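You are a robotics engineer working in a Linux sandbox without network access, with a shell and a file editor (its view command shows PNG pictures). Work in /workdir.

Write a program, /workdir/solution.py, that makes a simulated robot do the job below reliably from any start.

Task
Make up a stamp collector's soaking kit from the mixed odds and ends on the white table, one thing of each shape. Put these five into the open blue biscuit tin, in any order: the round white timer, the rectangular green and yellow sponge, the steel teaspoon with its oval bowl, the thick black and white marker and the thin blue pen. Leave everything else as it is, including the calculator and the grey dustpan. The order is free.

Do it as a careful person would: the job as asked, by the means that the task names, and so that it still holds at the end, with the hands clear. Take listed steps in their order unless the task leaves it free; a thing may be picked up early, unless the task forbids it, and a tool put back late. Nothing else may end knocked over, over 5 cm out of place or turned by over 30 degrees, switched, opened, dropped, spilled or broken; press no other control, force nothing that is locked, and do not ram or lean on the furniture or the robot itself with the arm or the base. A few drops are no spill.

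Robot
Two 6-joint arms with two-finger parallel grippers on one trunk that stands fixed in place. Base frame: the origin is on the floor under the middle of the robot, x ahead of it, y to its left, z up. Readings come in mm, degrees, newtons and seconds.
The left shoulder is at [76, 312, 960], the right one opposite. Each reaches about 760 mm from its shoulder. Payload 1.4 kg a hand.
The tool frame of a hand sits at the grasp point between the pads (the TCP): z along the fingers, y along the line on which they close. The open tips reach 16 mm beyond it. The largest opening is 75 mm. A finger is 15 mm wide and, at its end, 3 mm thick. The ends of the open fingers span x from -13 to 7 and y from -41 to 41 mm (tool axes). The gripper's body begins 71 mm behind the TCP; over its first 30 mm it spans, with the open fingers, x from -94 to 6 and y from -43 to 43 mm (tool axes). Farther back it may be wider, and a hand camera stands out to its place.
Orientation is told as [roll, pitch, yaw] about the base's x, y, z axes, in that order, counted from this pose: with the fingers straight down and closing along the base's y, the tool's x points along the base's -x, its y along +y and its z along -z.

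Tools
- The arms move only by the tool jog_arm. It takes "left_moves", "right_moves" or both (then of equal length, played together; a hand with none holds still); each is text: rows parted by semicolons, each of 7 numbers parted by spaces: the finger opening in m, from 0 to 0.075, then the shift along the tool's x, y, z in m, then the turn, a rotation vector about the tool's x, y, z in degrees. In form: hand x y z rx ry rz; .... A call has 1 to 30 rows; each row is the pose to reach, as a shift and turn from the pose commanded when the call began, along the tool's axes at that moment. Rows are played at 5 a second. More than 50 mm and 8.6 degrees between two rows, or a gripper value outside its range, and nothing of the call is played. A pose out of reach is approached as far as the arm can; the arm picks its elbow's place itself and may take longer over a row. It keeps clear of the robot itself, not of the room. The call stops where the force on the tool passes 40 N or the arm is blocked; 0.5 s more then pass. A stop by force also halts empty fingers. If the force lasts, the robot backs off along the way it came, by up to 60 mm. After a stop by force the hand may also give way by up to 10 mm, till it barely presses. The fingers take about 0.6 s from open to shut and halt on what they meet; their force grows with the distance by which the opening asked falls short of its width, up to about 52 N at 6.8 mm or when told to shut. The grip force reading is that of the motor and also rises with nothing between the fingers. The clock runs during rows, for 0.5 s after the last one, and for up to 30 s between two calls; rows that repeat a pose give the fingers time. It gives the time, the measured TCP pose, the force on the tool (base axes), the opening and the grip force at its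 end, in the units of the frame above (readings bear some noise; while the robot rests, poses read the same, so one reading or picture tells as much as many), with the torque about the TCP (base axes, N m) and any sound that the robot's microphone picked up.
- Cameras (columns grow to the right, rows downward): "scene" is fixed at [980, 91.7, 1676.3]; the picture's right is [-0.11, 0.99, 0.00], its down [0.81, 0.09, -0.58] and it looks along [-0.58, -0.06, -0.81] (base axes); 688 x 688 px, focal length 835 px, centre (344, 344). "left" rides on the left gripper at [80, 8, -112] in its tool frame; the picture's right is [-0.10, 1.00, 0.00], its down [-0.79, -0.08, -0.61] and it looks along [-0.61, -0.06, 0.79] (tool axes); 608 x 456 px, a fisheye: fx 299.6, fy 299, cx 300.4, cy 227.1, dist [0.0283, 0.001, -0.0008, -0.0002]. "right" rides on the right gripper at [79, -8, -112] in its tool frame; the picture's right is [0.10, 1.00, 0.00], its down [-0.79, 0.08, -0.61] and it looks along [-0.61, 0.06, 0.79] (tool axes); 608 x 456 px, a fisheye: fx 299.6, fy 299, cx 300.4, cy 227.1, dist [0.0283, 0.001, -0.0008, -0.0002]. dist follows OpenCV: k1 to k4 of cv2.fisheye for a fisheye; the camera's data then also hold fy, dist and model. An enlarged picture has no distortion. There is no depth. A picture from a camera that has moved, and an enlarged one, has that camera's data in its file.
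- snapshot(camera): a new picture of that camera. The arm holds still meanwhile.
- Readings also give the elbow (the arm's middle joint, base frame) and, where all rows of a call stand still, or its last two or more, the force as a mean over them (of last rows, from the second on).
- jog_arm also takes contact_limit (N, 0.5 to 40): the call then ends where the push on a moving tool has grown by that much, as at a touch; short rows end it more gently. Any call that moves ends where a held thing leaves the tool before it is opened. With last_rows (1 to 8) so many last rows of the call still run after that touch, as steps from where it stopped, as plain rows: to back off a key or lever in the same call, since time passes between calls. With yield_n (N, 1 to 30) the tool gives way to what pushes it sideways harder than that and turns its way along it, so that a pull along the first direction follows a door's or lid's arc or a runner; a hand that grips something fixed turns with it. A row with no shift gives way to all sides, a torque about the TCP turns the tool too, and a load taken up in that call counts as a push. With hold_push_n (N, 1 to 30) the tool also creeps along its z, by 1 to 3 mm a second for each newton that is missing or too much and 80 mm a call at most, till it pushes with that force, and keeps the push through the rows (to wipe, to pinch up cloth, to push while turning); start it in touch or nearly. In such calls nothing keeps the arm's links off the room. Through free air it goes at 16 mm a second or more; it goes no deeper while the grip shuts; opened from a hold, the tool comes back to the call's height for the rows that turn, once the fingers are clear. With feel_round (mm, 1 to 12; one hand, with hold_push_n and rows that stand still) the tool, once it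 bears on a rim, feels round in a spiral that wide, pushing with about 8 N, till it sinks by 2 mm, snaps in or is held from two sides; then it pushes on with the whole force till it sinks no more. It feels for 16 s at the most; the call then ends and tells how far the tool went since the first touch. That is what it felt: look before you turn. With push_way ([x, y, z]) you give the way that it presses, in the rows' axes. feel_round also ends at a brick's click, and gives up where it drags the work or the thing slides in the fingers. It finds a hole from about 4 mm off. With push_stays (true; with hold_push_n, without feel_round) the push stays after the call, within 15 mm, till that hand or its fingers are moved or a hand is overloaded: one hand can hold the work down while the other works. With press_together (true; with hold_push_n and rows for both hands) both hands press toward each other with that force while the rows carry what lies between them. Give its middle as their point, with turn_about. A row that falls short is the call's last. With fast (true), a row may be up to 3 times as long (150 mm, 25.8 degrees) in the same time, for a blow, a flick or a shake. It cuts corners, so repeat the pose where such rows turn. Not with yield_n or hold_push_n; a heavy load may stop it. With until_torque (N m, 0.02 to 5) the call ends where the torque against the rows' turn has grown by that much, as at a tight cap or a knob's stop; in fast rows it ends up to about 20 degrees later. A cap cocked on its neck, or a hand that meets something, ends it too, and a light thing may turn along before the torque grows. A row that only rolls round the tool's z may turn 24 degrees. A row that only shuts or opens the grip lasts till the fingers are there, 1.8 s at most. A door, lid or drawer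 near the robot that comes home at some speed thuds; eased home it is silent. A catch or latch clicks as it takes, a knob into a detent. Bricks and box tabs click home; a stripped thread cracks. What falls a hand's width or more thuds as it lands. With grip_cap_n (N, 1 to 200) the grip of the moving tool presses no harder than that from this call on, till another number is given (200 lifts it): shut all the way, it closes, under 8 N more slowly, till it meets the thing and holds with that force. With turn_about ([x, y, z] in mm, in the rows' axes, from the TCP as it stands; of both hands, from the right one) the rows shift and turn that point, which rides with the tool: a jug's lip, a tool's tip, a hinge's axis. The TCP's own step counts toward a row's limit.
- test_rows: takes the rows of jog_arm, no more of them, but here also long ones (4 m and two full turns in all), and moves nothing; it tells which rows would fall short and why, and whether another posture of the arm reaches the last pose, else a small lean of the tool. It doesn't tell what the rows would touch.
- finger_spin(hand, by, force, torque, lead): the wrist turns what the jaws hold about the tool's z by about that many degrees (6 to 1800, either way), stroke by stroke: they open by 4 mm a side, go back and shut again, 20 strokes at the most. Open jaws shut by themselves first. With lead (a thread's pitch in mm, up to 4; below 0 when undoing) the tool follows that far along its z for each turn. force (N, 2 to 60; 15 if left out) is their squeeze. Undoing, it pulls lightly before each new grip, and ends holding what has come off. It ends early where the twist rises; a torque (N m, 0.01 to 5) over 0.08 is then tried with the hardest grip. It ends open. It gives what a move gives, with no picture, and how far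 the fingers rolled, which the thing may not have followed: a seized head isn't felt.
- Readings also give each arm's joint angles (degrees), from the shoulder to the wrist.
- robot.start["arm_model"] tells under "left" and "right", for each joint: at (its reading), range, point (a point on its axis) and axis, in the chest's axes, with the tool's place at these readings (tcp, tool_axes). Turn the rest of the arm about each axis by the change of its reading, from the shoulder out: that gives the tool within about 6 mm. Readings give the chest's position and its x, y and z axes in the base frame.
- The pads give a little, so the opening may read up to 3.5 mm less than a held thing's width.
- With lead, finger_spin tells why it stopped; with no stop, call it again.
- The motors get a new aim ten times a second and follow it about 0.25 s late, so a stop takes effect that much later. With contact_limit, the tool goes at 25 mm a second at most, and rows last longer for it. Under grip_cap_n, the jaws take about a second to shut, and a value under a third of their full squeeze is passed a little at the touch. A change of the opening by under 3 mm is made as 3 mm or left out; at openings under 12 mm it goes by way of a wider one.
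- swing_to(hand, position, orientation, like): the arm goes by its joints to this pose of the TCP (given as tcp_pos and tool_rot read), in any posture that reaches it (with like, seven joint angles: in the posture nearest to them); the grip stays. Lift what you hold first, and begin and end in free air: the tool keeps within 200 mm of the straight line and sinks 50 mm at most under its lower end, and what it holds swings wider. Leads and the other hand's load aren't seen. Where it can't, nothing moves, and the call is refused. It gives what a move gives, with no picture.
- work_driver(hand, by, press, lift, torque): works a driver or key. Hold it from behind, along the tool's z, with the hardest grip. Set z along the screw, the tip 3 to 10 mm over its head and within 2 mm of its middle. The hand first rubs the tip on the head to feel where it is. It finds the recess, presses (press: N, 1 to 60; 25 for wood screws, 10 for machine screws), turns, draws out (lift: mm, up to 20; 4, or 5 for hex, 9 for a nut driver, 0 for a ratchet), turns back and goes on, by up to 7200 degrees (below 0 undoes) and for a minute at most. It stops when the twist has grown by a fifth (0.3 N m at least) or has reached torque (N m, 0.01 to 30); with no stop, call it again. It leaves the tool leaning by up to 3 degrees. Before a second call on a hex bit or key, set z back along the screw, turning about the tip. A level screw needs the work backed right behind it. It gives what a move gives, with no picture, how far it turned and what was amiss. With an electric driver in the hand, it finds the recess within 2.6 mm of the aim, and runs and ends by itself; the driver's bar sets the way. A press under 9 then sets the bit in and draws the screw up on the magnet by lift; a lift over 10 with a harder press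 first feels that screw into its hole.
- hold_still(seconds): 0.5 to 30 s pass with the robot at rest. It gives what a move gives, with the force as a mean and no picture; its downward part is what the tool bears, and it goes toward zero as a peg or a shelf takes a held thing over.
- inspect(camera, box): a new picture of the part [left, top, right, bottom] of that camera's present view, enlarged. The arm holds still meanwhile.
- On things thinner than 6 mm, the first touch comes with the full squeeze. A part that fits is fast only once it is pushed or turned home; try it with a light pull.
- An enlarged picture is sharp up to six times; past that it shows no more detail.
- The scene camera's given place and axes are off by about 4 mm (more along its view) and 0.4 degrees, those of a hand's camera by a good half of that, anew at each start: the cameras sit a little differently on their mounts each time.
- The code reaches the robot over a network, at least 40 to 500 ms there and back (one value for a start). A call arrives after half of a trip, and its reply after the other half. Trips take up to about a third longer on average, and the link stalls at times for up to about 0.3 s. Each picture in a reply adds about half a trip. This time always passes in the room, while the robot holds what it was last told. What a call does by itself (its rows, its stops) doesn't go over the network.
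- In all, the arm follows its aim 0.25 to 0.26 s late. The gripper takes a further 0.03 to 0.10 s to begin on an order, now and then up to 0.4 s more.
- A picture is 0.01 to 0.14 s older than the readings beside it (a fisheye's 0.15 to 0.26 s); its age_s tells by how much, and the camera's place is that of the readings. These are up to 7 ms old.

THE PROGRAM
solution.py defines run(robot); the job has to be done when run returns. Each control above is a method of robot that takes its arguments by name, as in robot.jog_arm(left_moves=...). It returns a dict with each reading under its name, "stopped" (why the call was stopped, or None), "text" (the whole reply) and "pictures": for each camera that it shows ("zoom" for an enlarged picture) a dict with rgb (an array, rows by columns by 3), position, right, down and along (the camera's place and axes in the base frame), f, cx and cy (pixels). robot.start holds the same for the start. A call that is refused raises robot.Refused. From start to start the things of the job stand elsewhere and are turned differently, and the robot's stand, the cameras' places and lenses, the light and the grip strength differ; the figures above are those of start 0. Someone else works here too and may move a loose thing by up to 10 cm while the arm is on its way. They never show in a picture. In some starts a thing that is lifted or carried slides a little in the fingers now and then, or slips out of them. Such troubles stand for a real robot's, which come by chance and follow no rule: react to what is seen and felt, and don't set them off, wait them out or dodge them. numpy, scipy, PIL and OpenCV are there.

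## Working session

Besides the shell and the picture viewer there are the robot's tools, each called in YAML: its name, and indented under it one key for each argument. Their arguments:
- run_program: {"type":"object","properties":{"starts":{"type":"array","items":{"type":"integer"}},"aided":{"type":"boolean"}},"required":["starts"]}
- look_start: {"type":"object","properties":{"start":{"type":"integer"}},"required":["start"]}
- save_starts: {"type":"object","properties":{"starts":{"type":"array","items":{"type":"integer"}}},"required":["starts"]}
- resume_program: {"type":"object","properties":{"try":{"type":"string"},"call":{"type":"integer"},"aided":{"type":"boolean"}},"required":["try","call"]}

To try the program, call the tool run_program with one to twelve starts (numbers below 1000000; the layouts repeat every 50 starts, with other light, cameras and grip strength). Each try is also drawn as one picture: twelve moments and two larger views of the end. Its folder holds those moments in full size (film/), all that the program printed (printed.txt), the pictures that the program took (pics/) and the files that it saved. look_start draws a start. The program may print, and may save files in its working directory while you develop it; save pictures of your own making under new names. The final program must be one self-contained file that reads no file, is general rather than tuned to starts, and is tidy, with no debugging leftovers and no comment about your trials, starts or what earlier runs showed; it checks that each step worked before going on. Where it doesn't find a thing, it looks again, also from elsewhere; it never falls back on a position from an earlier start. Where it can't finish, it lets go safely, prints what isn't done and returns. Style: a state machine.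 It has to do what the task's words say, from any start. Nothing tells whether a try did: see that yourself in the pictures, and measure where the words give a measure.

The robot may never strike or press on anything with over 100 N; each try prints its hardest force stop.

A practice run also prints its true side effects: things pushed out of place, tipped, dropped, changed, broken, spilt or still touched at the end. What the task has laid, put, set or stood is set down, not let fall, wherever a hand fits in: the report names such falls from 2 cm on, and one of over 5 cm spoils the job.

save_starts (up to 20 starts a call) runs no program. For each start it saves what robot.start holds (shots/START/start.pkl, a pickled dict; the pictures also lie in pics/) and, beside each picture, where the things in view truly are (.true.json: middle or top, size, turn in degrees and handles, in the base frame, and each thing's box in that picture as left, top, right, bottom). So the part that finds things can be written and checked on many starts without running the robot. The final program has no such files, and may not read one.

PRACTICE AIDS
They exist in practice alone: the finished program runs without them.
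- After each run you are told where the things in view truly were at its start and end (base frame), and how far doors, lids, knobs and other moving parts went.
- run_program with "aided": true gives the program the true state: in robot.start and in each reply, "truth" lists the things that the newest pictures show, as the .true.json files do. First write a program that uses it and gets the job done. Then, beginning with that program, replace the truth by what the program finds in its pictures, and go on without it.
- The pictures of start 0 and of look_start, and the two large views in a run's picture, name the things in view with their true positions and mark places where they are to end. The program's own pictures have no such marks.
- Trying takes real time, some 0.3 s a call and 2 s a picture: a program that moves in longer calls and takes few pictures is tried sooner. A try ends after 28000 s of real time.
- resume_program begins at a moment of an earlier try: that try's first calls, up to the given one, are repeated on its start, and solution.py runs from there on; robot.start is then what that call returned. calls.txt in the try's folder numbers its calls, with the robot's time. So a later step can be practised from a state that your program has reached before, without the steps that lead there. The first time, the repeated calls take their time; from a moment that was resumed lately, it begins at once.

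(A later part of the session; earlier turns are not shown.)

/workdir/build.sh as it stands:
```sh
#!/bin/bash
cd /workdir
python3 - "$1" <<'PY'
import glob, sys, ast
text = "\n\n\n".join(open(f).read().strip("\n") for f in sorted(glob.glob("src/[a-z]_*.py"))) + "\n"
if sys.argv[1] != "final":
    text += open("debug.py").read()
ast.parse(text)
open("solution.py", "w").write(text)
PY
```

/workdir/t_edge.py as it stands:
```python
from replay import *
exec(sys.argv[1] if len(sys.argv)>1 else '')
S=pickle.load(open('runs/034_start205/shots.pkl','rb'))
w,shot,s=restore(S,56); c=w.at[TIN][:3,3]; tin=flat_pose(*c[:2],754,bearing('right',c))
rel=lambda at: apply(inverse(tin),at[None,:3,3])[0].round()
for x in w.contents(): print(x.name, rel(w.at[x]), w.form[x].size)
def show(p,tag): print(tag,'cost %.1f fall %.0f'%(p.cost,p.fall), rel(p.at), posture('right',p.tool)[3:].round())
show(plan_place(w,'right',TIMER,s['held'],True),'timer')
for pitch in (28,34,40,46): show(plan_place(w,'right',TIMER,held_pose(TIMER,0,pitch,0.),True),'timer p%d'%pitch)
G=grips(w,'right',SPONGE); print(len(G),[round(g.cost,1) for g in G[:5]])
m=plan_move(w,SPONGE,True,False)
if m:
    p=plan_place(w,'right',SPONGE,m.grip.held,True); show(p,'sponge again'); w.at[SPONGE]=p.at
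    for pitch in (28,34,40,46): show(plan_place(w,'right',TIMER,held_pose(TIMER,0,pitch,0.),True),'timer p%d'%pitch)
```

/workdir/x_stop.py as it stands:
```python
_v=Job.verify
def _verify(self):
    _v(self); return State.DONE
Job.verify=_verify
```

```bash
cd /workdir && cut -c1-200 $(ls -d runs/* | tail -1)/out.txt; python3 mk_resume.py 029_start117 34 x_stop.py
```

```text
[4] CHOOSE teaspoon
   grip sponge right cost 3.0 TIN xyz [ 660. -107.  802.] post [ 47.  -2. -13.] slack 41 bank 8 open 60 standoff 0
[5] APPROACH sponge
   look#0 right +bisc0.84/0.7 +spon*0.84/0.6 +mark0.61/0.9 +pen0.90/0.5 +dust0.52/0.6 -teas0.32/0.5 -spon0.23/1.0 err [-0.5 -0.3 -0.6 -5.6  6.2 -0.1] TRUE tin [682.0, -129.0, 792.0]
[7] AIM sponge
   lower -2/0 10/13 15/9 3/4 -1/4 7/4 -> left -2.4 lat(tool) [-0.3 -0.5  0.2] rot [-0.1 -0.   0.1] F [-0.6, -0.2, 0.7] at [ 660. -103.  842.]
   look#1 right +bisc0.77/0.7 +spon*0.73/0.4 +mark0.50/0.9 +dust0.37/0.5 -spon0.26/1.0 err [-0.5 -0.1 -0.8 -4.7  7.3  0.1] TRUE tin [682.0, -129.0, 792.0]
[14] GRIP sponge
   lower 12/16 12/11 6/7 5/4 10/4 -> left -4.4 lat(tool) [ 1.7 -0.2 -1.8] rot [ 0.1  0.9 -0.1] F [-6.4, -1.8, 2.0] at [ 657. -103.  797.]
   fingers 0.0 -> 25.3 force 6.4 moved [2.7 1.2 2.2]
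[20] LIFT sponge
   held [ 2.3 -2.9 -3.8  0.4 -3.1 -0.3] match 0.98 shown 0.81 n 15 gap 25.3
   look#2 right +bisc0.85/0.7 +mark0.68/0.8 +pen0.97/0.5 +dust0.50/0.6 -teas0.37/0.5 err [-0.6 -0.1 -0.8 -5.3  5.1 -1.4] TRUE tin [682.0, -129.0, 792.0]
[23] CARRY sponge
   held [ 0.7  0.5 -0.6  0.5 -0.6 -1.1] match 0.97 shown 0.80 n 15 gap 25.3
   look#3 right +bisc0.99/0.4 +mark0.85/0.9 +pen0.96/0.5 +dust0.76/0.6 -teas0.34/0.4 err [-0.7 -0.1 -1.  -4.8  6.8 -1. ] TRUE tin [682.0, -129.0, 792.0]
   place cost 2.2 fall 2 [-10.  50.   0.] xyz [653. -81. 801.] post [44. 13. -6.] slack 24
[28] SET_DOWN sponge
   lower 2/0 17/16 22/16 8/16 20/16 9/16 17/16 13/10 0/5 7/5 4/4 4/4 -0/3 1/3 -> left -4.8 lat(tool) [-2.   0.3  2. ] rot [-0.2 -0.8 -0.1] F [8.2, 2.9, 1.3] at [656. -80. 797.]
   fingers 43 -> 43.3 force 0.0 moved [0.6 1.3 1.3]
[43] SHED sponge
   hangs False lift 66 at z 754 0.88/0.6 0.88/0.6 0.93/0.6 0.00/0.5 0.86/0.6 0.87/0.6 0.93/0.6 0.37/0.7 TRUE [658.0, -80.0, 787.0]
[46] VERIFY sponge
   fingers 75.0 -> 75.0 force 0.0 moved [ 0.1  0.1 -0.1]
   look#4 right +bisc0.88/0.5 +spon*0.97/0.7 +mark0.80/0.9 +pen0.96/0.7 +dust0.75/0.7 -teas0.39/0.8 err [-0.7  0.1 -0.8 -4.   6.9 -1.6] TRUE tin [681.0, -129.0, 792.0]
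cpu 9 s, calls 50
```

resume_program:
  try: "029_start117"
  call: 232
  aided: true

```text
start 117: the program ran to its end; ended at 436 s after 147 calls; force stops 0; side effects: none; picture: runs/037_start117/film.png
truly, at the start (base frame, mm): kitchen timer middle [546.0, 230.0, 771.0], turned -90.0 degrees; biscuit tin top [606.0, -100.0, 754.0], turned -90.0 degrees; sponge middle [529.0, 125.0, 770.0]; marker pen middle [606.0, 170.0, 763.0], turned -90.0 degrees; teaspoon middle [410.0, -189.0, 757.0], turned -141.0 degrees; pen middle [512.0, -358.0, 755.0], turned 83.0 degrees; biscuit tin middle [606.0, -100.0, 792.0], turned -90.0 degrees; dial middle [546.0, 230.0, 802.0], turned to 0.0 degrees (shut 0.0, open 355.0); funnel middle [677.0, -320.0, 856.0], turned -90.0 degrees
truly, at the end (base frame, mm): kitchen timer middle [430.0, -38.0, 767.0], turned -69.0 degrees; sponge middle [599.0, -75.0, 775.0]; marker pen middle [417.0, 58.0, 759.0], turned -23.0 degrees; teaspoon middle [600.0, -135.0, 761.0], turned -160.0 degrees; pen middle [603.0, -103.0, 758.0], turned -160.0 degrees; dial middle [430.0, -38.0, 798.0], turned to 0.0 degrees (shut 0.0, open 355.0); dustpan middle [647.0, 173.0, 782.0], turned 177.0 degrees; biscuit tin middle [605.0, -100.0, 792.0], turned -90.0 degrees; sticky notes middle [770.0, -150.0, 755.0], turned -90.0 degrees; bowl middle [731.0, 365.0, 779.0], turned -90.0 degrees; calculator middle [836.0, 0.0, 760.0], turned -90.0 degrees
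truly, parts that move: dial turns from 0 (shut) to 355 (open) degrees: 0 at the start, 0 to 0 on the way, 0 at the end
lift, marker: not held: the fingers stand at 0 mm
lift, marker: not held: the fingers stand at 0 mm
```

```bash
cd /workdir && cut -c1-200 $(ls -d runs/* | tail -1)/out.txt
```

```text
[4] CHOOSE teaspoon
   grip marker left cost 12.4 RELAY xyz [644. 207. 773.] post [ 41.  -1. -79.] slack 98 bank 40 open 29 standoff 32
[5] APPROACH marker
   look#0 left +time0.63/0.6 +mark0.74/1.0 +dust0.86/0.8 err [ 5.9  0.8 -2.3 -2.6 -7.  -2.1] TRUE tin [605.0, -100.0, 792.0]
[10] AIM marker
   lower 5/0 2/5 3/4 4/4 6/4 -> left -1.7 lat(tool) [-0.3 -0.7 -0.5] rot [0.3 0.2 0.1] F [2.6, -0.1, 1.1] at [622. 213. 823.]
   look#1 left +time0.84/0.6 +mark0.59/0.9 -dust0.57/0.7 err [ 5.3  1.2 -2.4 -1.  -5.7 -1.8] TRUE tin [605.0, -100.0, 792.0]
[16] REACH_IN marker
   lower 5/7 6/5 4/4 2/3 -> left 0.9 lat(tool) [-0.4 -0.3 -0.2] rot [-0.2  0.   0.1] F [-0.2, 0.0, 1.4] at [623. 212. 804.]
   lower 15/10 1/2 3/4 4/3 2/2 -> left 0.3 lat(tool) [-0.8 -0.7 -0.5] rot [ 0.  -0.2  0. ] F [-10.1, 2.6, 3.3] at [642. 207. 779.]
[25] GRIP marker
   lower -0/4 0/4 0/4 0/4 1/4 -0/4 0/4 -1/-22 -> left 5.4 lat(tool) [ 1.  -5.4 -4.8] rot [ 2.4  0.7 -0.1] F [0.6, 0.5, -0.5] at [636. 209. 779.]
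   fingers 26 -> 25.6 force 0.0 moved [-1.5  0.3 -1.2]
   fingers 0.0 -> 0.0 force 5.9 moved [ 0.2 -0.2 -2.1]
[36] BACK_OUT marker
[38] LIFT marker
!! lift, marker: not held: the fingers stand at 0 mm
[38] RECOVER marker
   fingers 0.0 -> 0.0 force 5.9 moved [ 0.   0.  -0.1]
   fingers 30 -> 30.1 force 0.0 moved [0.2 0.8 0.2]
   fingers 75.0 -> 74.6 force 0.0 moved [ 0.3 -0.4  1.4]
   reloc marker [667. 207. 754.] was None 0.88/1.0 
   look#2 left -bisc0.59/0.2 +dust0.77/0.8 +mark0.88/1.0 err [ 5.8 -0.4 -2.3 -3.1 -5.9 -2.5] TRUE tin [605.0, -100.0, 792.0]
[44] CHOOSE marker
   grip marker left cost 11.3 RELAY xyz [659. 209. 773.] post [ 36.   4. -80.] slack 55 bank 36 open 29 standoff 32
[44] APPROACH marker
   look#3 left +time0.79/0.5 +mark0.77/1.0 +dust0.88/0.8 err [ 5.1  0.3 -2.7 -5.6 -8.9  0.6] TRUE tin [605.0, -100.0, 792.0]
[47] AIM marker
   lower 19/0 -1/7 2/8 6/7 1/5 6/4 4/4 -1/2 4/3 -> left -1.3 lat(tool) [0.7 0.5 0.4] rot [-0.3 -0.2 -0. ] F [-6.4, 0.9, 1.8] at [633. 208. 823.]
   look#4 left -time0.36/0.6 +mark0.66/0.9 +dust0.87/0.7 err [  5.1   0.3  -2.6  -4.1 -10.6  -0.7] TRUE tin [605.0, -100.0, 792.0]
[57] REACH_IN marker
   lower 4/7 4/5 4/4 3/4 3/2 -> left -0.8 lat(tool) [ 0.1 -0.2 -0.2] rot [ 0.1  0.  -0. ] F [-1.4, -1.3, 1.3] at [631. 207. 803.]
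   lower 14/9 0/1 5/4 0/2 4/4 -> left -0.1 lat(tool) [-0.2 -0.  -0. ] rot [ 0.1  0.1 -0.1] F [-6.0, 1.8, 2.3] at [652. 205. 779.]
[67] GRIP marker
   lower -1/4 2/4 -0/4 0/4 0/4 0/4 0/4 0/4 0/4 -1/-22 -> left 4.8 lat(tool) [ 2.4 -8.2 -7. ] rot [ 3.6  0.9 -0.1] F [3.6, -1.3, -1.4] at [642. 208. 778.]
   fingers 26 -> 26.2 force 0.0 moved [-1.  -0.2 -0.8]
   fingers 0.0 -> 0.0 force 42.6 moved [ 4.1 -0.3  3.4]
[80] BACK_OUT marker
[82] LIFT marker
!! lift, marker: not held: the fingers stand at 0 mm
[82] RECOVER marker
   fingers 0.0 -> 0.0 force 42.8 moved [-0.  -0.1 -0.1]
   fingers 30 -> 30.1 force 0.2 moved [ 1.2 -0.4  1. ]
   fingers 75.0 -> 74.6 force 0.0 moved [0.3 0.2 1.2]
   reloc marker [657. 203. 754.] was None 0.86/1.0 
   look#5 left +time0.83/0.4 +dust0.86/0.8 +mark0.86/1.0 err [  5.    0.2  -2.7  -6.8 -13.1  -3.6] TRUE tin [605.0, -100.0, 792.0]
[88] CHOOSE marker
   grip marker left cost 7.8 RELAY xyz [651. 207. 774.] post [ 30. -13. -84.] slack 45 bank 28 open 29 standoff 32
[88] APPROACH marker
   look#6 left +bisc0.55/0.4 +mark0.76/1.0 +dust0.60/0.9 err [ 5.1 -0.6 -2.4 -8.  -7.8 -1.6] TRUE tin [605.0, -100.0, 792.0]
[91] AIM marker
   lower 16/16 14/14 7/8 9/6 6/4 -> left -0.5 lat(tool) [ 0.  -2.2 -1.2] rot [ 0.7  0.2 -0.4] F [-7.5, 0.8, -0.2] at [633. 224. 827.]
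   look#7 left +mark0.84/1.0 +dust0.46/0.8 err [ 4.9 -1.4 -2.6 -9.3 -3.2 -0.4] TRUE tin [605.0, -100.0, 792.0]
   look#8 left +mark0.80/0.9 -dust0.49/0.8 err [ 4.8 -1.3 -2.6 -8.9 -3.1 -0.7] TRUE tin [605.0, -100.0, 792.0]
[99] REACH_IN marker
   lower 2/8 8/7 4/4 6/4 -> left -0.2 lat(tool) [-0.4 -1.9 -0.9] rot [ 0.6  0.2 -0.2] F [-4.5, 1.1, 1.0] at [633. 225. 807.]
   lower 12/10 5/6 5/4 3/3 0/3 2/3 -> left -0.3 lat(tool) [0.  0.3 0.2] rot [ 0.1  0.2 -0.2] F [-7.7, 0.4, 0.7] at [650. 216. 779.]
[109] GRIP marker
   lower 0/4 -0/4 0/4 0/4 0/4 0/4 1/4 -2/-21 -> left 5.6 lat(tool) [ 0.3 -2.  -1.2] rot [ 1.1  0.1 -0.1] F [-1.8, -0.3, 0.8] at [647. 217. 779.]
   fingers 26 -> 25.9 force 0.0 moved [-1.8  0.  -0.9]
   fingers 0.0 -> 16.0 force 27.0 moved [-1.3 -0.6 -1.4]
[120] BACK_OUT marker
[122] LIFT marker
   held [-0.2  1.8 -0.9  2.6  0.6  1.8] match 0.89 shown 0.66 n 9 gap 15.7
   look#9 left +time0.85/0.3 +dust0.53/0.9 err [ 3.  -2.7 -2.7 -9.3  0.9 -0.3] TRUE tin [605.0, -100.0, 792.0]
[124] CARRY marker
   held [ 0.1 -0.1  0.4 -0.  -0.2  0.5] match 0.86 shown 0.66 n 9 gap 15.7
   look#10 left +bisc0.77/0.5 +time0.79/0.6 err [ 3.2 -1.3 -4.   4.8 -5.9 -5.1] TRUE tin [605.0, -100.0, 792.0]
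   held [ 0.  -0.3  0.3 -0.3 -0.2  0.8] match 0.74 shown 0.66 n 9 gap 15.7
   look#11 left +time0.87/0.9 +dust0.73/0.7 err [ 3.6  1.9 -6.2  4.1  4.6 -6.8] TRUE tin [605.0, -100.0, 792.0]
   place cost 2.4 fall 0 RELAY xyz [414.  59. 770.] post [17.  3. 10.] slack 141
[132] SET_DOWN marker
   lower -2/0 6/16 16/13 6/7 5/5 4/4 4/4 2/4 0/4 -> left -2.2 lat(tool) [-0.9 -0.1  0.3] rot [-0.  -0.3 -0. ] F [-1.6, 0.2, 5.0] at [415.  58. 768.]
   fingers 30 -> 29.8 force 0.0 moved [-0.9  0.1 -4.9]
   fingers 75.0 -> 74.2 force 0.0 moved [ 5.5 15.5  1.5]
[143] VERIFY marker
   fingers 75.0 -> 74.6 force 0.1 moved [-0.   0.1  0. ]
   look#12 left +time0.86/0.5 +mark0.94/1.0 +dust0.99/0.6 err [ 4.3  2.8 -5.7  4.6  4.4 -5.9] TRUE tin [605.0, -100.0, 792.0]
cpu 10 s, calls 147
```

```bash
cd /workdir && cp src_bak_034/h_job.py src/h_job.py && cat x_stop.py > x_stop2.py && echo "Job.in_the_way=lambda self,t: False" >> x_stop2.py && python3 mk_resume.py 034_start205 37 x_stop2.py
```

```text
(no output)
```

resume_program:
  try: "034_start205"
  call: 251
  aided: true

```text
start 205: the program ran to its end; ended at 402 s after 57 calls; force stops 0; side effects: none; picture: runs/038_start205/film.png
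truly, at the start (base frame, mm): kitchen timer middle [590.0, 186.0, 771.0], turned -90.0 degrees; sponge middle [573.0, 81.0, 770.0]; marker pen middle [650.0, 126.0, 763.0], turned -90.0 degrees; teaspoon middle [463.0, -66.0, 757.0], turned 7.0 degrees; pen middle [528.0, -442.0, 755.0], turned 101.0 degrees
truly, at the end (base frame, mm): kitchen timer middle [484.0, -63.0, 767.0], turned -90.0 degrees; sponge middle [668.0, -104.0, 787.0]; marker pen middle [443.0, 119.0, 760.0], turned 71.0 degrees; teaspoon middle [691.0, -162.0, 761.0], turned 14.0 degrees; pen middle [680.0, -130.0, 758.0], turned -165.0 degrees; dial middle [484.0, -63.0, 798.0], turned to 0.0 degrees (shut 0.0, open 355.0); dustpan middle [667.0, 126.0, 782.0], turned 180.0 degrees; biscuit tin middle [682.0, -129.0, 792.0], turned 94.0 degrees; bowl middle [775.0, 320.0, 779.0], turned -90.0 degrees
truly, parts that move: dial turns from 0 (shut) to 355 (open) degrees: 0 at the start, 0 to 0 on the way, 0 at the end
```

```bash
cd /workdir && sed -n '1,/CARRY/p' $(ls -d runs/* | tail -1)/out.txt | cut -c1-170; python3 mk_resume.py 034_start205 40 x_stop2.py
```

```text
[4] CHOOSE teaspoon
   grip marker left cost 8.8 RELAY xyz [676.  93. 774.] post [ 39. -17. -73.] slack 22 bank 32 open 29 standoff 32
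[5] APPROACH marker
   look#0 left +bisc0.66/0.6 -spon*0.43/0.5 +mark0.76/0.9 +dust0.84/0.5 err [ 3.3 -0.4  0.8 -5.9 -4.  -2.7] TRUE tin [682.0, -129.0, 792.0]
[9] AIM marker
   lower 4/0 3/4 1/4 6/4 4/2 -> left -2.4 lat(tool) [-0.4 -2.  -1.2] rot [ 0.4  0.2 -0.2] F [-3.7, 1.3, 0.8] at [658. 108. 822.]
   look#1 left -bisc0.25/0.2 -spon*0.00/0.0 +time0.82/0.5 +mark0.85/0.8 +dust0.88/0.5 err [ 3.3 -0.5  0.7 -5.8 -1.9 -2.9] TRUE tin [682.0, -129.0, 792.0]
   look#2 left -spon*0.00/0.0 +time0.76/0.6 +mark0.86/0.8 +dust0.89/0.5 err [ 3.3 -0.5  0.7 -5.9 -1.9 -2.8] TRUE tin [682.0, -129.0, 792.0]
[17] REACH_IN marker
   lower 9/8 3/4 0/4 5/4 2/2 -> left -0.3 lat(tool) [-0.5 -0.4 -0. ] rot [ 0.3  0.2 -0.1] F [-2.9, 2.6, 2.2] at [659. 108. 803.]
   lower 14/9 -1/2 4/5 4/4 2/3 -> left 0.1 lat(tool) [-0.3  0.2  0.3] rot [ 0.1 -0.  -0.3] F [-8.7, 3.0, 1.2] at [676.  94. 780.]
   fingers 21 -> 21.0 force 0.0 moved [ 0.4 -0.1 -0.1]
   lower 1/3 2/3 2/4 -> left -9.2 lat(tool) [-3.   5.1  5.2] rot [-0.4 -0.1  0. ] F [0.2, 1.7, 0.8] at [682.  89. 775.]
   fingers 0.0 -> 15.5 force 28.6 moved [ 1.  -0.   0.7]
[34] LIFT marker
   held [0. 0. 0. 0. 0. 0.] match 0.59 shown 0.63 n 9 gap 15.5
   look#3 left +bisc0.67/0.3 +time0.62/0.7 +dust0.88/0.5 err [ 3.6 -0.5  0.3 -5.5 -2.1 -3.9] TRUE tin [682.0, -129.0, 792.0]
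[36] CARRY marker
```

resume_program:
  try: "034_start205"
  call: 284
  aided: true

```text
start 205: the program ran to its end; ended at 429 s after 49 calls; force stops 0; side effects: none; picture: runs/039_start205/film.png
truly, at the start (base frame, mm): kitchen timer middle [590.0, 186.0, 771.0], turned -90.0 degrees; sponge middle [573.0, 81.0, 770.0]; marker pen middle [650.0, 126.0, 763.0], turned -90.0 degrees; teaspoon middle [463.0, -66.0, 757.0], turned 7.0 degrees; pen middle [528.0, -442.0, 755.0], turned 101.0 degrees
truly, at the end (base frame, mm): kitchen timer middle [484.0, -63.0, 767.0], turned -90.0 degrees; sponge middle [668.0, -104.0, 787.0]; marker pen middle [444.0, 124.0, 760.0], turned 71.0 degrees; teaspoon middle [691.0, -162.0, 761.0], turned 14.0 degrees; pen middle [680.0, -130.0, 758.0], turned -165.0 degrees; dial middle [484.0, -63.0, 798.0], turned to 0.0 degrees (shut 0.0, open 355.0); dustpan middle [687.0, 125.0, 782.0], turned -179.0 degrees; biscuit tin middle [682.0, -129.0, 792.0], turned 94.0 degrees; bowl middle [775.0, 320.0, 779.0], turned -90.0 degrees
truly, parts that move: dial turns from 0 (shut) to 355 (open) degrees: 0 at the start, 0 to 0 on the way, 0 at the end
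```

```bash
cd /workdir && sed -n '1,/CARRY/p' $(ls -d runs/* | tail -1)/out.txt | cut -c1-170; python3 mk_resume.py 029_start117 34 x_stop2.py
```

```text
[4] CHOOSE teaspoon
   grip marker left cost 12.5 RELAY xyz [689. 109. 773.] post [ 44.   7. -73.] slack 25 bank 44 open 29 standoff 32
[5] APPROACH marker
   look#0 left -bisc0.49/0.3 +time0.77/0.5 +mark0.86/1.0 +dust0.81/0.5 err [ 3.2 -0.1  1.  -9.3 -6.2  0. ] TRUE tin [682.0, -129.0, 792.0]
[8] AIM marker
   lower 11/7 3/4 4/3 -> left -0.8 lat(tool) [ 1.   0.  -0.2] rot [-0.1  0.2  0. ] F [-4.6, 1.2, 1.5] at [667. 115. 822.]
   look#1 left +time0.80/0.7 +mark0.79/0.7 +dust0.88/0.5 err [ 3.1 -0.2  1.1 -9.1 -5.8  0.1] TRUE tin [682.0, -129.0, 792.0]
[12] REACH_IN marker
   lower 7/8 4/5 10/4 -> left 0.0 lat(tool) [ 0.7 -1.9 -2. ] rot [ 1.   0.1 -0.1] F [-6.2, 2.7, 1.5] at [664. 114. 802.]
   lower 8/8 7/6 1/3 2/4 4/4 -> left 0.7 lat(tool) [ 0.6 -0.  -0.1] rot [-0.   0.2  0. ] F [0.0, -1.0, 0.7] at [689. 109. 780.]
   fingers 21 -> 21.5 force 0.0 moved [ 0.7  1.8 -1.5]
   lower 4/3 1/2 0/2 0/3 0/3 -> left -10.1 lat(tool) [-1.7  6.2  6.3] rot [-0.6 -0.1 -0.1] F [-15.9, 6.3, 5.8] at [698. 109. 773.]
   fingers 0.0 -> 15.0 force 29.3 moved [ 2.1 -0.1  1. ]
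[29] LIFT marker
   held [-0.1  2.4 -1.3  4.1  1.1  3.5] match 0.90 shown 0.58 n 9 gap 15.0
   look#2 left +time0.76/0.8 +dust0.89/0.5 err [ 3.3 -0.4  1.2 -9.8 -5.3 -0.4] TRUE tin [682.0, -129.0, 792.0]
[31] CARRY marker
```

resume_program:
  try: "029_start117"
  call: 232
  aided: true

```text
start 117: the program ran to its end; ended at 343 s after 56 calls; force stops 0; side effects: none; picture: runs/040_start117/film.png
truly, at the start (base frame, mm): kitchen timer middle [546.0, 230.0, 771.0], turned -90.0 degrees; biscuit tin top [606.0, -100.0, 754.0], turned -90.0 degrees; sponge middle [529.0, 125.0, 770.0]; marker pen middle [606.0, 170.0, 763.0], turned -90.0 degrees; teaspoon middle [410.0, -189.0, 757.0], turned -141.0 degrees; pen middle [512.0, -358.0, 755.0], turned 83.0 degrees; biscuit tin middle [606.0, -100.0, 792.0], turned -90.0 degrees; dial middle [546.0, 230.0, 802.0], turned to 0.0 degrees (shut 0.0, open 355.0); funnel middle [677.0, -320.0, 856.0], turned -90.0 degrees
truly, at the end (base frame, mm): kitchen timer middle [430.0, -38.0, 767.0], turned -69.0 degrees; sponge middle [599.0, -75.0, 775.0]; marker pen middle [395.0, 91.0, 760.0], turned -110.0 degrees; teaspoon middle [600.0, -135.0, 761.0], turned -160.0 degrees; pen middle [603.0, -103.0, 758.0], turned -160.0 degrees; dial middle [430.0, -38.0, 798.0], turned to 0.0 degrees (shut 0.0, open 355.0); dustpan middle [637.0, 169.0, 782.0], turned 177.0 degrees; biscuit tin middle [605.0, -100.0, 792.0], turned -90.0 degrees; bowl middle [731.0, 365.0, 779.0], turned -90.0 degrees
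truly, parts that move: dial turns from 0 (shut) to 355 (open) degrees: 0 at the start, 0 to 0 on the way, 0 at the end
```

```bash
cd /workdir && sed -n '1,/CARRY/p' $(ls -d runs/* | tail -1)/out.txt | cut -c1-170; python3 mk_resume.py 034_start320 35 x_stop2.py
```

```text
[4] CHOOSE teaspoon
   grip marker left cost 12.4 RELAY xyz [644. 207. 773.] post [ 41.  -1. -79.] slack 98 bank 40 open 29 standoff 32
[5] APPROACH marker
   look#0 left +time0.67/0.6 +mark0.73/1.0 +dust0.88/0.7 err [ 5.6  0.8 -2.3 -2.9 -6.2 -2.4] TRUE tin [605.0, -100.0, 792.0]
[9] AIM marker
   lower -0/0 3/9 7/8 5/5 2/4 6/4 -> left -1.2 lat(tool) [ 0.5 -0.2 -0.3] rot [ 0.  -0.1 -0.1] F [-6.2, 0.3, 1.8] at [623. 213. 823.]
   look#1 left +time0.61/0.7 +mark0.61/0.9 -dust0.60/0.7 err [ 5.2  0.7 -2.4 -1.  -6.5 -2.2] TRUE tin [605.0, -100.0, 792.0]
[16] REACH_IN marker
   lower 6/8 5/5 6/4 1/2 -> left -0.0 lat(tool) [ 0.4 -0.4 -0.4] rot [-0.1  0.3  0. ] F [-1.7, 0.9, 2.6] at [622. 213. 804.]
   lower 12/9 1/3 7/5 2/2 1/2 2/2 -> left -1.8 lat(tool) [-0.6  1.3  1.2] rot [-0.  -0.1  0. ] F [-9.9, 2.1, 2.9] at [645. 207. 779.]
   fingers 21 -> 21.4 force 0.1 moved [ 1.  -0.5  1. ]
   lower 4/3 -0/3 1/4 0/4 0/4 -> left -9.8 lat(tool) [-1.2  7.3  6.5] rot [-0.5  0.2  0.1] F [-9.1, 2.0, 4.3] at [655. 204. 775.]
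   fingers 0.0 -> 15.7 force 25.4 moved [1.2 0.1 0.3]
[35] LIFT marker
   held [-0.   1.4 -0.1  3.9  0.7  2.9] match 0.74 shown 0.65 n 9 gap 15.4
   look#2 left +time0.70/0.7 +dust0.84/0.7 err [ 4.2 -1.1 -2.6 -4.  -2.4 -1.1] TRUE tin [605.0, -100.0, 792.0]
[37] CARRY marker
```

resume_program:
  try: "034_start320"
  call: 224
  aided: true

```text
start 320: the program ran to its end; ended at 401 s after 51 calls; force stops 0; side effects: none; picture: runs/041_start320/film.png
truly, at the start (base frame, mm): kitchen timer middle [618.0, 230.0, 771.0], turned -90.0 degrees; sponge middle [601.0, 125.0, 770.0]; marker pen middle [678.0, 170.0, 763.0], turned -90.0 degrees; teaspoon middle [469.0, -99.0, 757.0], turned -59.0 degrees; pen middle [520.0, -268.0, 755.0], turned 13.0 degrees
truly, at the end (base frame, mm): kitchen timer middle [504.0, -24.0, 767.0], turned -71.0 degrees; sponge middle [695.0, -73.0, 775.0]; marker pen middle [471.0, 84.0, 758.0], turned -108.0 degrees; teaspoon middle [706.0, -126.0, 761.0], turned 18.0 degrees; pen middle [711.0, -99.0, 758.0], turned 18.0 degrees; dial middle [504.0, -24.0, 798.0], turned to 0.0 degrees (shut 0.0, open 355.0); dustpan middle [697.0, 170.0, 782.0], turned -180.0 degrees; biscuit tin middle [705.0, -91.0, 792.0], turned -96.0 degrees; bowl middle [803.0, 365.0, 779.0], turned -90.0 degrees
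truly, parts that move: dial turns from 0 (shut) to 355 (open) degrees: 0 at the start, 0 to 0 on the way, 0 at the end
```

```bash
cd /workdir && sed -n '1,/CARRY/p' $(ls -d runs/* | tail -1)/out.txt | cut -c1-170
```

```text
[4] CHOOSE teaspoon
   grip marker left cost 9.1 RELAY xyz [705. 173. 774.] post [ 39. -15. -81.] slack 23 bank 36 open 29 standoff 32
[5] APPROACH marker
   look#0 left +bisc0.47/0.5 +mark0.96/1.0 +dust0.81/0.6 err [-1.7  0.5 -0.2 -5.  -1.9 -5.6] TRUE tin [705.0, -91.0, 792.0]
[9] AIM marker
   lower 2/0 2/2 -> left 0.0 lat(tool) [ 0.6 -0.4 -0.6] rot [-0.1 -0.2  0. ] F [-7.6, 1.3, 0.1] at [687. 185. 825.]
   look#1 left +mark0.94/0.9 +dust0.74/0.6 err [-1.5  0.1 -0.4 -6.   0.3 -4.6] TRUE tin [705.0, -91.0, 792.0]
[12] REACH_IN marker
   lower 8/9 8/6 3/4 0/3 -0/2 7/3 -> left -4.1 lat(tool) [ 0.1 -1.3 -1.1] rot [ 0.1 -0.  -0.1] F [2.1, 0.2, 2.0] at [686. 186. 800.]
   lower 6/6 6/5 3/3 4/3 -0/1 4/2 -> left -2.4 lat(tool) [-1.2  0.2  0.6] rot [0.1 0.1 0.2] F [-12.0, 3.1, 1.6] at [705. 172. 777.]
   fingers 21 -> 21.1 force 0.1 moved [0.2 0.4 0.7]
   lower 3/3 2/3 0/3 0/4 -> left -9.3 lat(tool) [-2.2  6.3  5.8] rot [-0.1  0.1  0.1] F [-12.9, 3.0, 3.1] at [713. 168. 774.]
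   fingers 0.0 -> 15.8 force 28.8 moved [ 2.1 -0.5 -0.4]
[32] LIFT marker
   held [-0.1 -1.2 -0.3  4.1  0.6  2.3] match 0.83 shown 0.69 n 9 gap 15.8
   look#2 left +time0.96/0.4 +dust0.89/0.6 err [-1.9  0.2 -0.1 -4.8 -0.5 -5.7] TRUE tin [705.0, -91.0, 792.0]
[34] CARRY marker
```

```bash
cd /workdir && diff -r src_bak_032 src | grep -v "^[0-9,]*[acd][0-9,]*$" | head -150; ./build.sh; ./build.sh final; awk 'length > 120' solution.py; ./build.sh; ls runs | tail -4
```

```text
diff -r src_bak_032/b_shapes.py src/b_shapes.py
<     """Convex coloured parts about the middle of the footprint, x along the length."""
---
>     """Convex coloured parts, the most telling first, about the middle of the footprint; x is along the length."""
<         parts = tuple(part._replace(weight=weight) for part, weight in zip(parts, weights))
<         return Shape(self.name, parts, tuple(np.round(high - low).astype(int)), period, sure)
---
>         parts = sorted((part._replace(weight=w) for part, w in zip(parts, weights)), key=lambda part: -part.weight)
>         return Shape(self.name, tuple(parts), tuple(np.round(high - low).astype(int)), period, sure)
<     Part(mirrored((-70, 1.5, 2), (-67, 3.9, 2), (-58, 4.3, 3.3), (21, 1.6, 11.5)), "steel", 1.0)), (140, 29, 14), 360, 0.58)
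---
>     Part(mirrored((-70, 1.5, 2), (-67, 3.9, 2), (-58, 4.3, 3.3), (21, 1.6, 11.5)), "steel", 1.0)),
>     (140, 29, 14), 360, 0.58)
<     Part(mirrored((64, 10.7, 36), (64, 10.7, 50), (182, 10.7, 44), (182, 10.7, 57)), "tray", 0.3)), (380, 245, 64), 360, 0.42)
---
>     Part(mirrored((64, 10.7, 36), (64, 10.7, 50), (182, 10.7, 44), (182, 10.7, 57)), "tray", 0.3)),
>     (380, 245, 64), 360, 0.42)
diff -r src_bak_032/c_vision.py src/c_vision.py
<             spot = view.eye[:2] + (points[:, :2] - view.eye[:2]) * (view.eye[2] - height) / (view.eye[2] - points[:, 2:])
---
>             rays = points - view.eye
>             spot = view.eye[:2] + rays[:, :2] * (height - view.eye[2]) / rays[:, 2:]
<             match += part.weight * np.sqrt(np.sum(trust * ramp(abs(gap), 2 * noise + 1, noise + 0.5)) * seen.mean() / len(gap))
---
>             on_edge = trust * ramp(abs(gap), 2 * noise + 1, noise + 0.5)
>             match += part.weight * np.sqrt(on_edge.mean() * seen.mean())
diff -r src_bak_032/d_body.py src/d_body.py
<     rims = [wire(np.array([(-94, -43, z), (7, -43, z), (7, 43, z), (-94, 43, z), (-94, -43, z)]), 9.0) for z in (-62, -84)]
---
>     rims = [wire(np.array([(-94, -43, z), (7, -43, z), (7, 43, z), (-94, 43, z), (-94, -43, z)]), 9.0)
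>             for z in (-62, -84)]
<         offset += np.linalg.solve(normals.T * weights @ normals + 0.06 * np.eye(3), normals.T * weights @ gaps - 0.06 * offset)
---
>         weighted = normals.T * weights
>         offset += np.linalg.solve(weighted @ normals + 0.06 * np.eye(3), weighted @ gaps - 0.06 * offset)
diff -r src_bak_032/e_world.py src/e_world.py
> BULKY = (SPONGE, TIMER)  # they may lie on top of the others
<         for other in {TIN, TIMER, SPONGE} & set(self.at) - {thing}:
---
>         for other in {TIN, *BULKY} & set(self.at) - {thing}:
<     def hangs(self, shot, thing, lift):
<         """Whether a thing appears lifted by about some height, rather than where it lay."""
---
>     def hangs(self, shot, thing, tips):
>         """Whether a thing appears lifted and against one of the fingertips, rather than where it lay."""
>         lift = tips[:, 2].min() + PAD[2] - at[2, 3] - form.size[2]
<         return best.beats(0.8 * form.sure) and best.pose[2, 3] - at[2, 3] > 0.55 * lift
---
>         touching = view.read(view.cover(form.points(best.pose), 14), view.project(tips)[None]).any()
>         return touching and best.beats(0.8 * form.sure) and best.pose[2, 3] - at[2, 3] > 0.55 * lift
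<             if other is not thing and not nested and not see_into:
---
>             beneath = inside and thing in BULKY and other in KIT and other not in BULKY
>             if other is not thing and not (nested or see_into or beneath):
diff -r src_bak_032/f_plan.py src/f_plan.py
<     offsets: tuple   # grip points along its length
---
>     offsets: tuple   # grip points along its length, clear of steps such as a cap's edge
<     MARKER: Handling(17, (9, 24), (38, 28, 22), 30, (-36, -18, -1, 39), 8.5, 0, 28, 0, (0, -40), 10),  # not on the cap's edge
---
>     MARKER: Handling(17, (9, 24), (38, 28, 22), 30, (-36, -18, -1, 39), 8.5, 0, 28, 0, (0, -40), 10),
< HIGHEST_FALL = 44.0
---
> HIGHEST_FALL, HIGHEST_HEAP = 44.0, 52.0
< CORNER_BANK, CORNER_OPENING, CORNER_STANDOFF = 44, 29, 32
---
> CORNER_BANK, CORNER_OPENING, CORNER_STANDOFF = 28, 29, 32
<     """The hand's pose, the thing's pose in tool axes once it is gripped, and how far the hand comes along its fingers."""
---
>     """The hand's pose, the gripped thing's pose in tool axes, and how far the hand comes in along its fingers."""
<     spin, flip, pitch, offset, bank = grid(spins, (0, 180), PITCHES, handling.offsets, 4 * np.arange(-steps, steps + 1)).T
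---
>     banks = 4 * np.arange(-steps, steps + 1)
>     spin, flip, pitch, offset, bank = grid(spins, (0, 180), PITCHES, handling.offsets, banks).T
<         usable = np.flatnonzero(np.isfinite(cost) & ((abs(bank) == CORNER_BANK) | (standoff == 0)))
---
>         usable = np.flatnonzero(np.isfinite(cost) & ((abs(bank) >= CORNER_BANK) | (standoff == 0)))
<     settled *= shape.size[1] > 40  # narrow things may roll off what is below them
---
>     settled *= (shape.size[1] > 40) & (rest < HIGHEST_HEAP)  # else it may roll or topple off what is below it
<     return best_place(world, side, shape, held, tin @ poses[inside], banks[inside], cost[inside], relief, handling.release)
---
>     poses, banks, cost = tin @ poses[inside], banks[inside], cost[inside]
>     return best_place(world, side, shape, held, poses, banks, cost, relief, handling.release)
<         onward.append(reach_cost(world.slack("right", tool) - 10) + (posture("right", tool)[:, 5] / 70) ** 2 + 6 * crowded)
<     cost = np.min(onward, axis=0) + 5 * ramp(room, 50, 10) ** 2 + (posture(side, poses @ inverse(held))[:, 5] / 110) ** 2
---
>         roll = posture("right", tool)[:, 5]
>         onward.append(reach_cost(world.slack("right", tool) - 10) + (roll / 70) ** 2 + 6 * crowded)
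>     roll = posture(side, poses @ inverse(held))[:, 5]
>     cost = np.min(onward, axis=0) + 5 * ramp(room, 50, 10) ** 2 + (roll / 110) ** 2
<     return planner(world, side, world.form[thing], held, Relief(world, world.at[TIN][:3, 3], reach, cell, without=thing))
---
>     relief = Relief(world, world.at[TIN][:3, 3], reach, cell, without=thing)
>     return planner(world, side, world.form[thing], held, relief)
diff -r src_bak_032/g_arm.py src/g_arm.py
<     def tip_height(self):
<         return apply(self.tool, fingertips(self.gap))[:, 2].min()
---
>     def tips(self):
>         return apply(self.tool, fingertips(self.gap))
<             postures[:, 1] -= np.clip(3 - slack(self.side, tool_in(self.side, postures)), 0, 15) * (postures[:, 1] > 350)
---
>             beyond = np.clip(3 - slack(self.side, tool_in(self.side, postures)), 0, 15)
>             postures[:, 1] -= beyond * (postures[:, 1] > 350)
<         """Comes down to a pose in steps, and by overrun beyond it, until it touches. Gives its height above the pose."""
---
>         """Comes down in steps to a pose, and by overrun beyond it, until it touches. Gives the height that is left."""
diff -r src_bak_032/h_job.py src/h_job.py
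<             except (Trouble, self.robot.Refused) as trouble:
---
>             except Exception as trouble:  # a failed step, a refused call or a fault: the hand draws back in any case
>     def in_the_way(self, thing):
>         """A sponge that stands on edge in the middle of the tin leaves no room for the timer."""
>         world = self.world
>         upright = world.packed(thing) and world.form[thing] is SPONGE_ON_EDGE
>         return upright and not world.packed(TIMER) and separation(world.at[thing], world.at[TIN])[0] < 40
> 
<         pending = [thing for thing in KIT if not self.world.packed(thing) and self.failures[thing] < FAILURES_PER_THING]
---
>         pending = [thing for thing in KIT if (not self.world.packed(thing) or self.in_the_way(thing))
>                    and self.failures[thing] < FAILURES_PER_THING]
<         """Takes a thing out of a corner: the fingers go in lengthwise, deeper as they narrow, and come out the same way."""
---
>         """Takes a thing out of a corner: the fingers go in lengthwise, deeper as they narrow, and out the same way."""
<         top = self.place.at[2, 3] + self.form.size[2]
<         rise = top + 24 - arm.tip_height
---
>         rise = self.place.at[2, 3] + self.form.size[2] + 24 - arm.tips[:, 2].min()
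<             if not self.world.hangs(arm.shot(), self.thing, arm.tip_height + PAD[2] - top):
---
>             if not self.world.hangs(arm.shot(), self.thing, arm.tips):
<         """Draws back and looks whether the thing lies where it was laid. If it isn't in the tin, it is sought outside."""
---
>         """Draws back and looks whether the thing lies where it was laid. If not in the tin, it is sought outside."""
>         if self.in_the_way(self.thing):
>             raise Trouble("it stands on edge")
038_start205
039_start205
040_start117
041_start320
```

```bash
cd /workdir && for r in runs/02[5-9]_* runs/03[34]_*; do grep -B1 "SET_DOWN timer" $r/out.txt | grep "place cost" | grep -v RELAY | sed 's/.*fall [0-9]* \[\([^]]*\)\].*/\1/' | awk '{print $3}'; done | sort -n | uniq -c | tr '\n' ';'; sed -i 's/HIGHEST_FALL, HIGHEST_HEAP = 44.0, 52.0/HIGHEST_FALL, HIGHEST_HEAP = 44.0, 57.0/' src/f_plan.py; python3 t_edge.py | head -9; ./build.sh
```

```text
      2 31.;     15 32.;     17 33.;      4 34.;      4 41.;      1 42.;      1 43.;      1 44.;      1 65.;teaspoon [  5. -37.   0.] (140, 29, 14)
pen [-2. -0. -1.] (142, 10, 10)
sponge [-7. 23.  1.] (np.int64(94), np.int64(30), np.int64(64))
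marker [  1. -14.  -0.] (135, 18, 18)
timer cost 45.0 fall 44 [-34. -30.   0.] [34. 33. 39.]
timer p28 cost inf fall 60 [-46. -22.   0.] [28.  1.  2.]
timer p34 cost 51.6 fall 41 [-38. -38.   0.] [27. 22. 43.]
timer p40 cost 46.0 fall 39 [-30. -30.   0.] [31. 27. 41.]
timer p46 cost 45.0 fall 44 [-34. -30.   0.] [34. 33. 39.]grep: runs/025_start109/out.txt: No such file or directory
grep: runs/026_start105/out.txt: No such file or directory
grep: runs/027_start105/out.txt: No such file or directory
```

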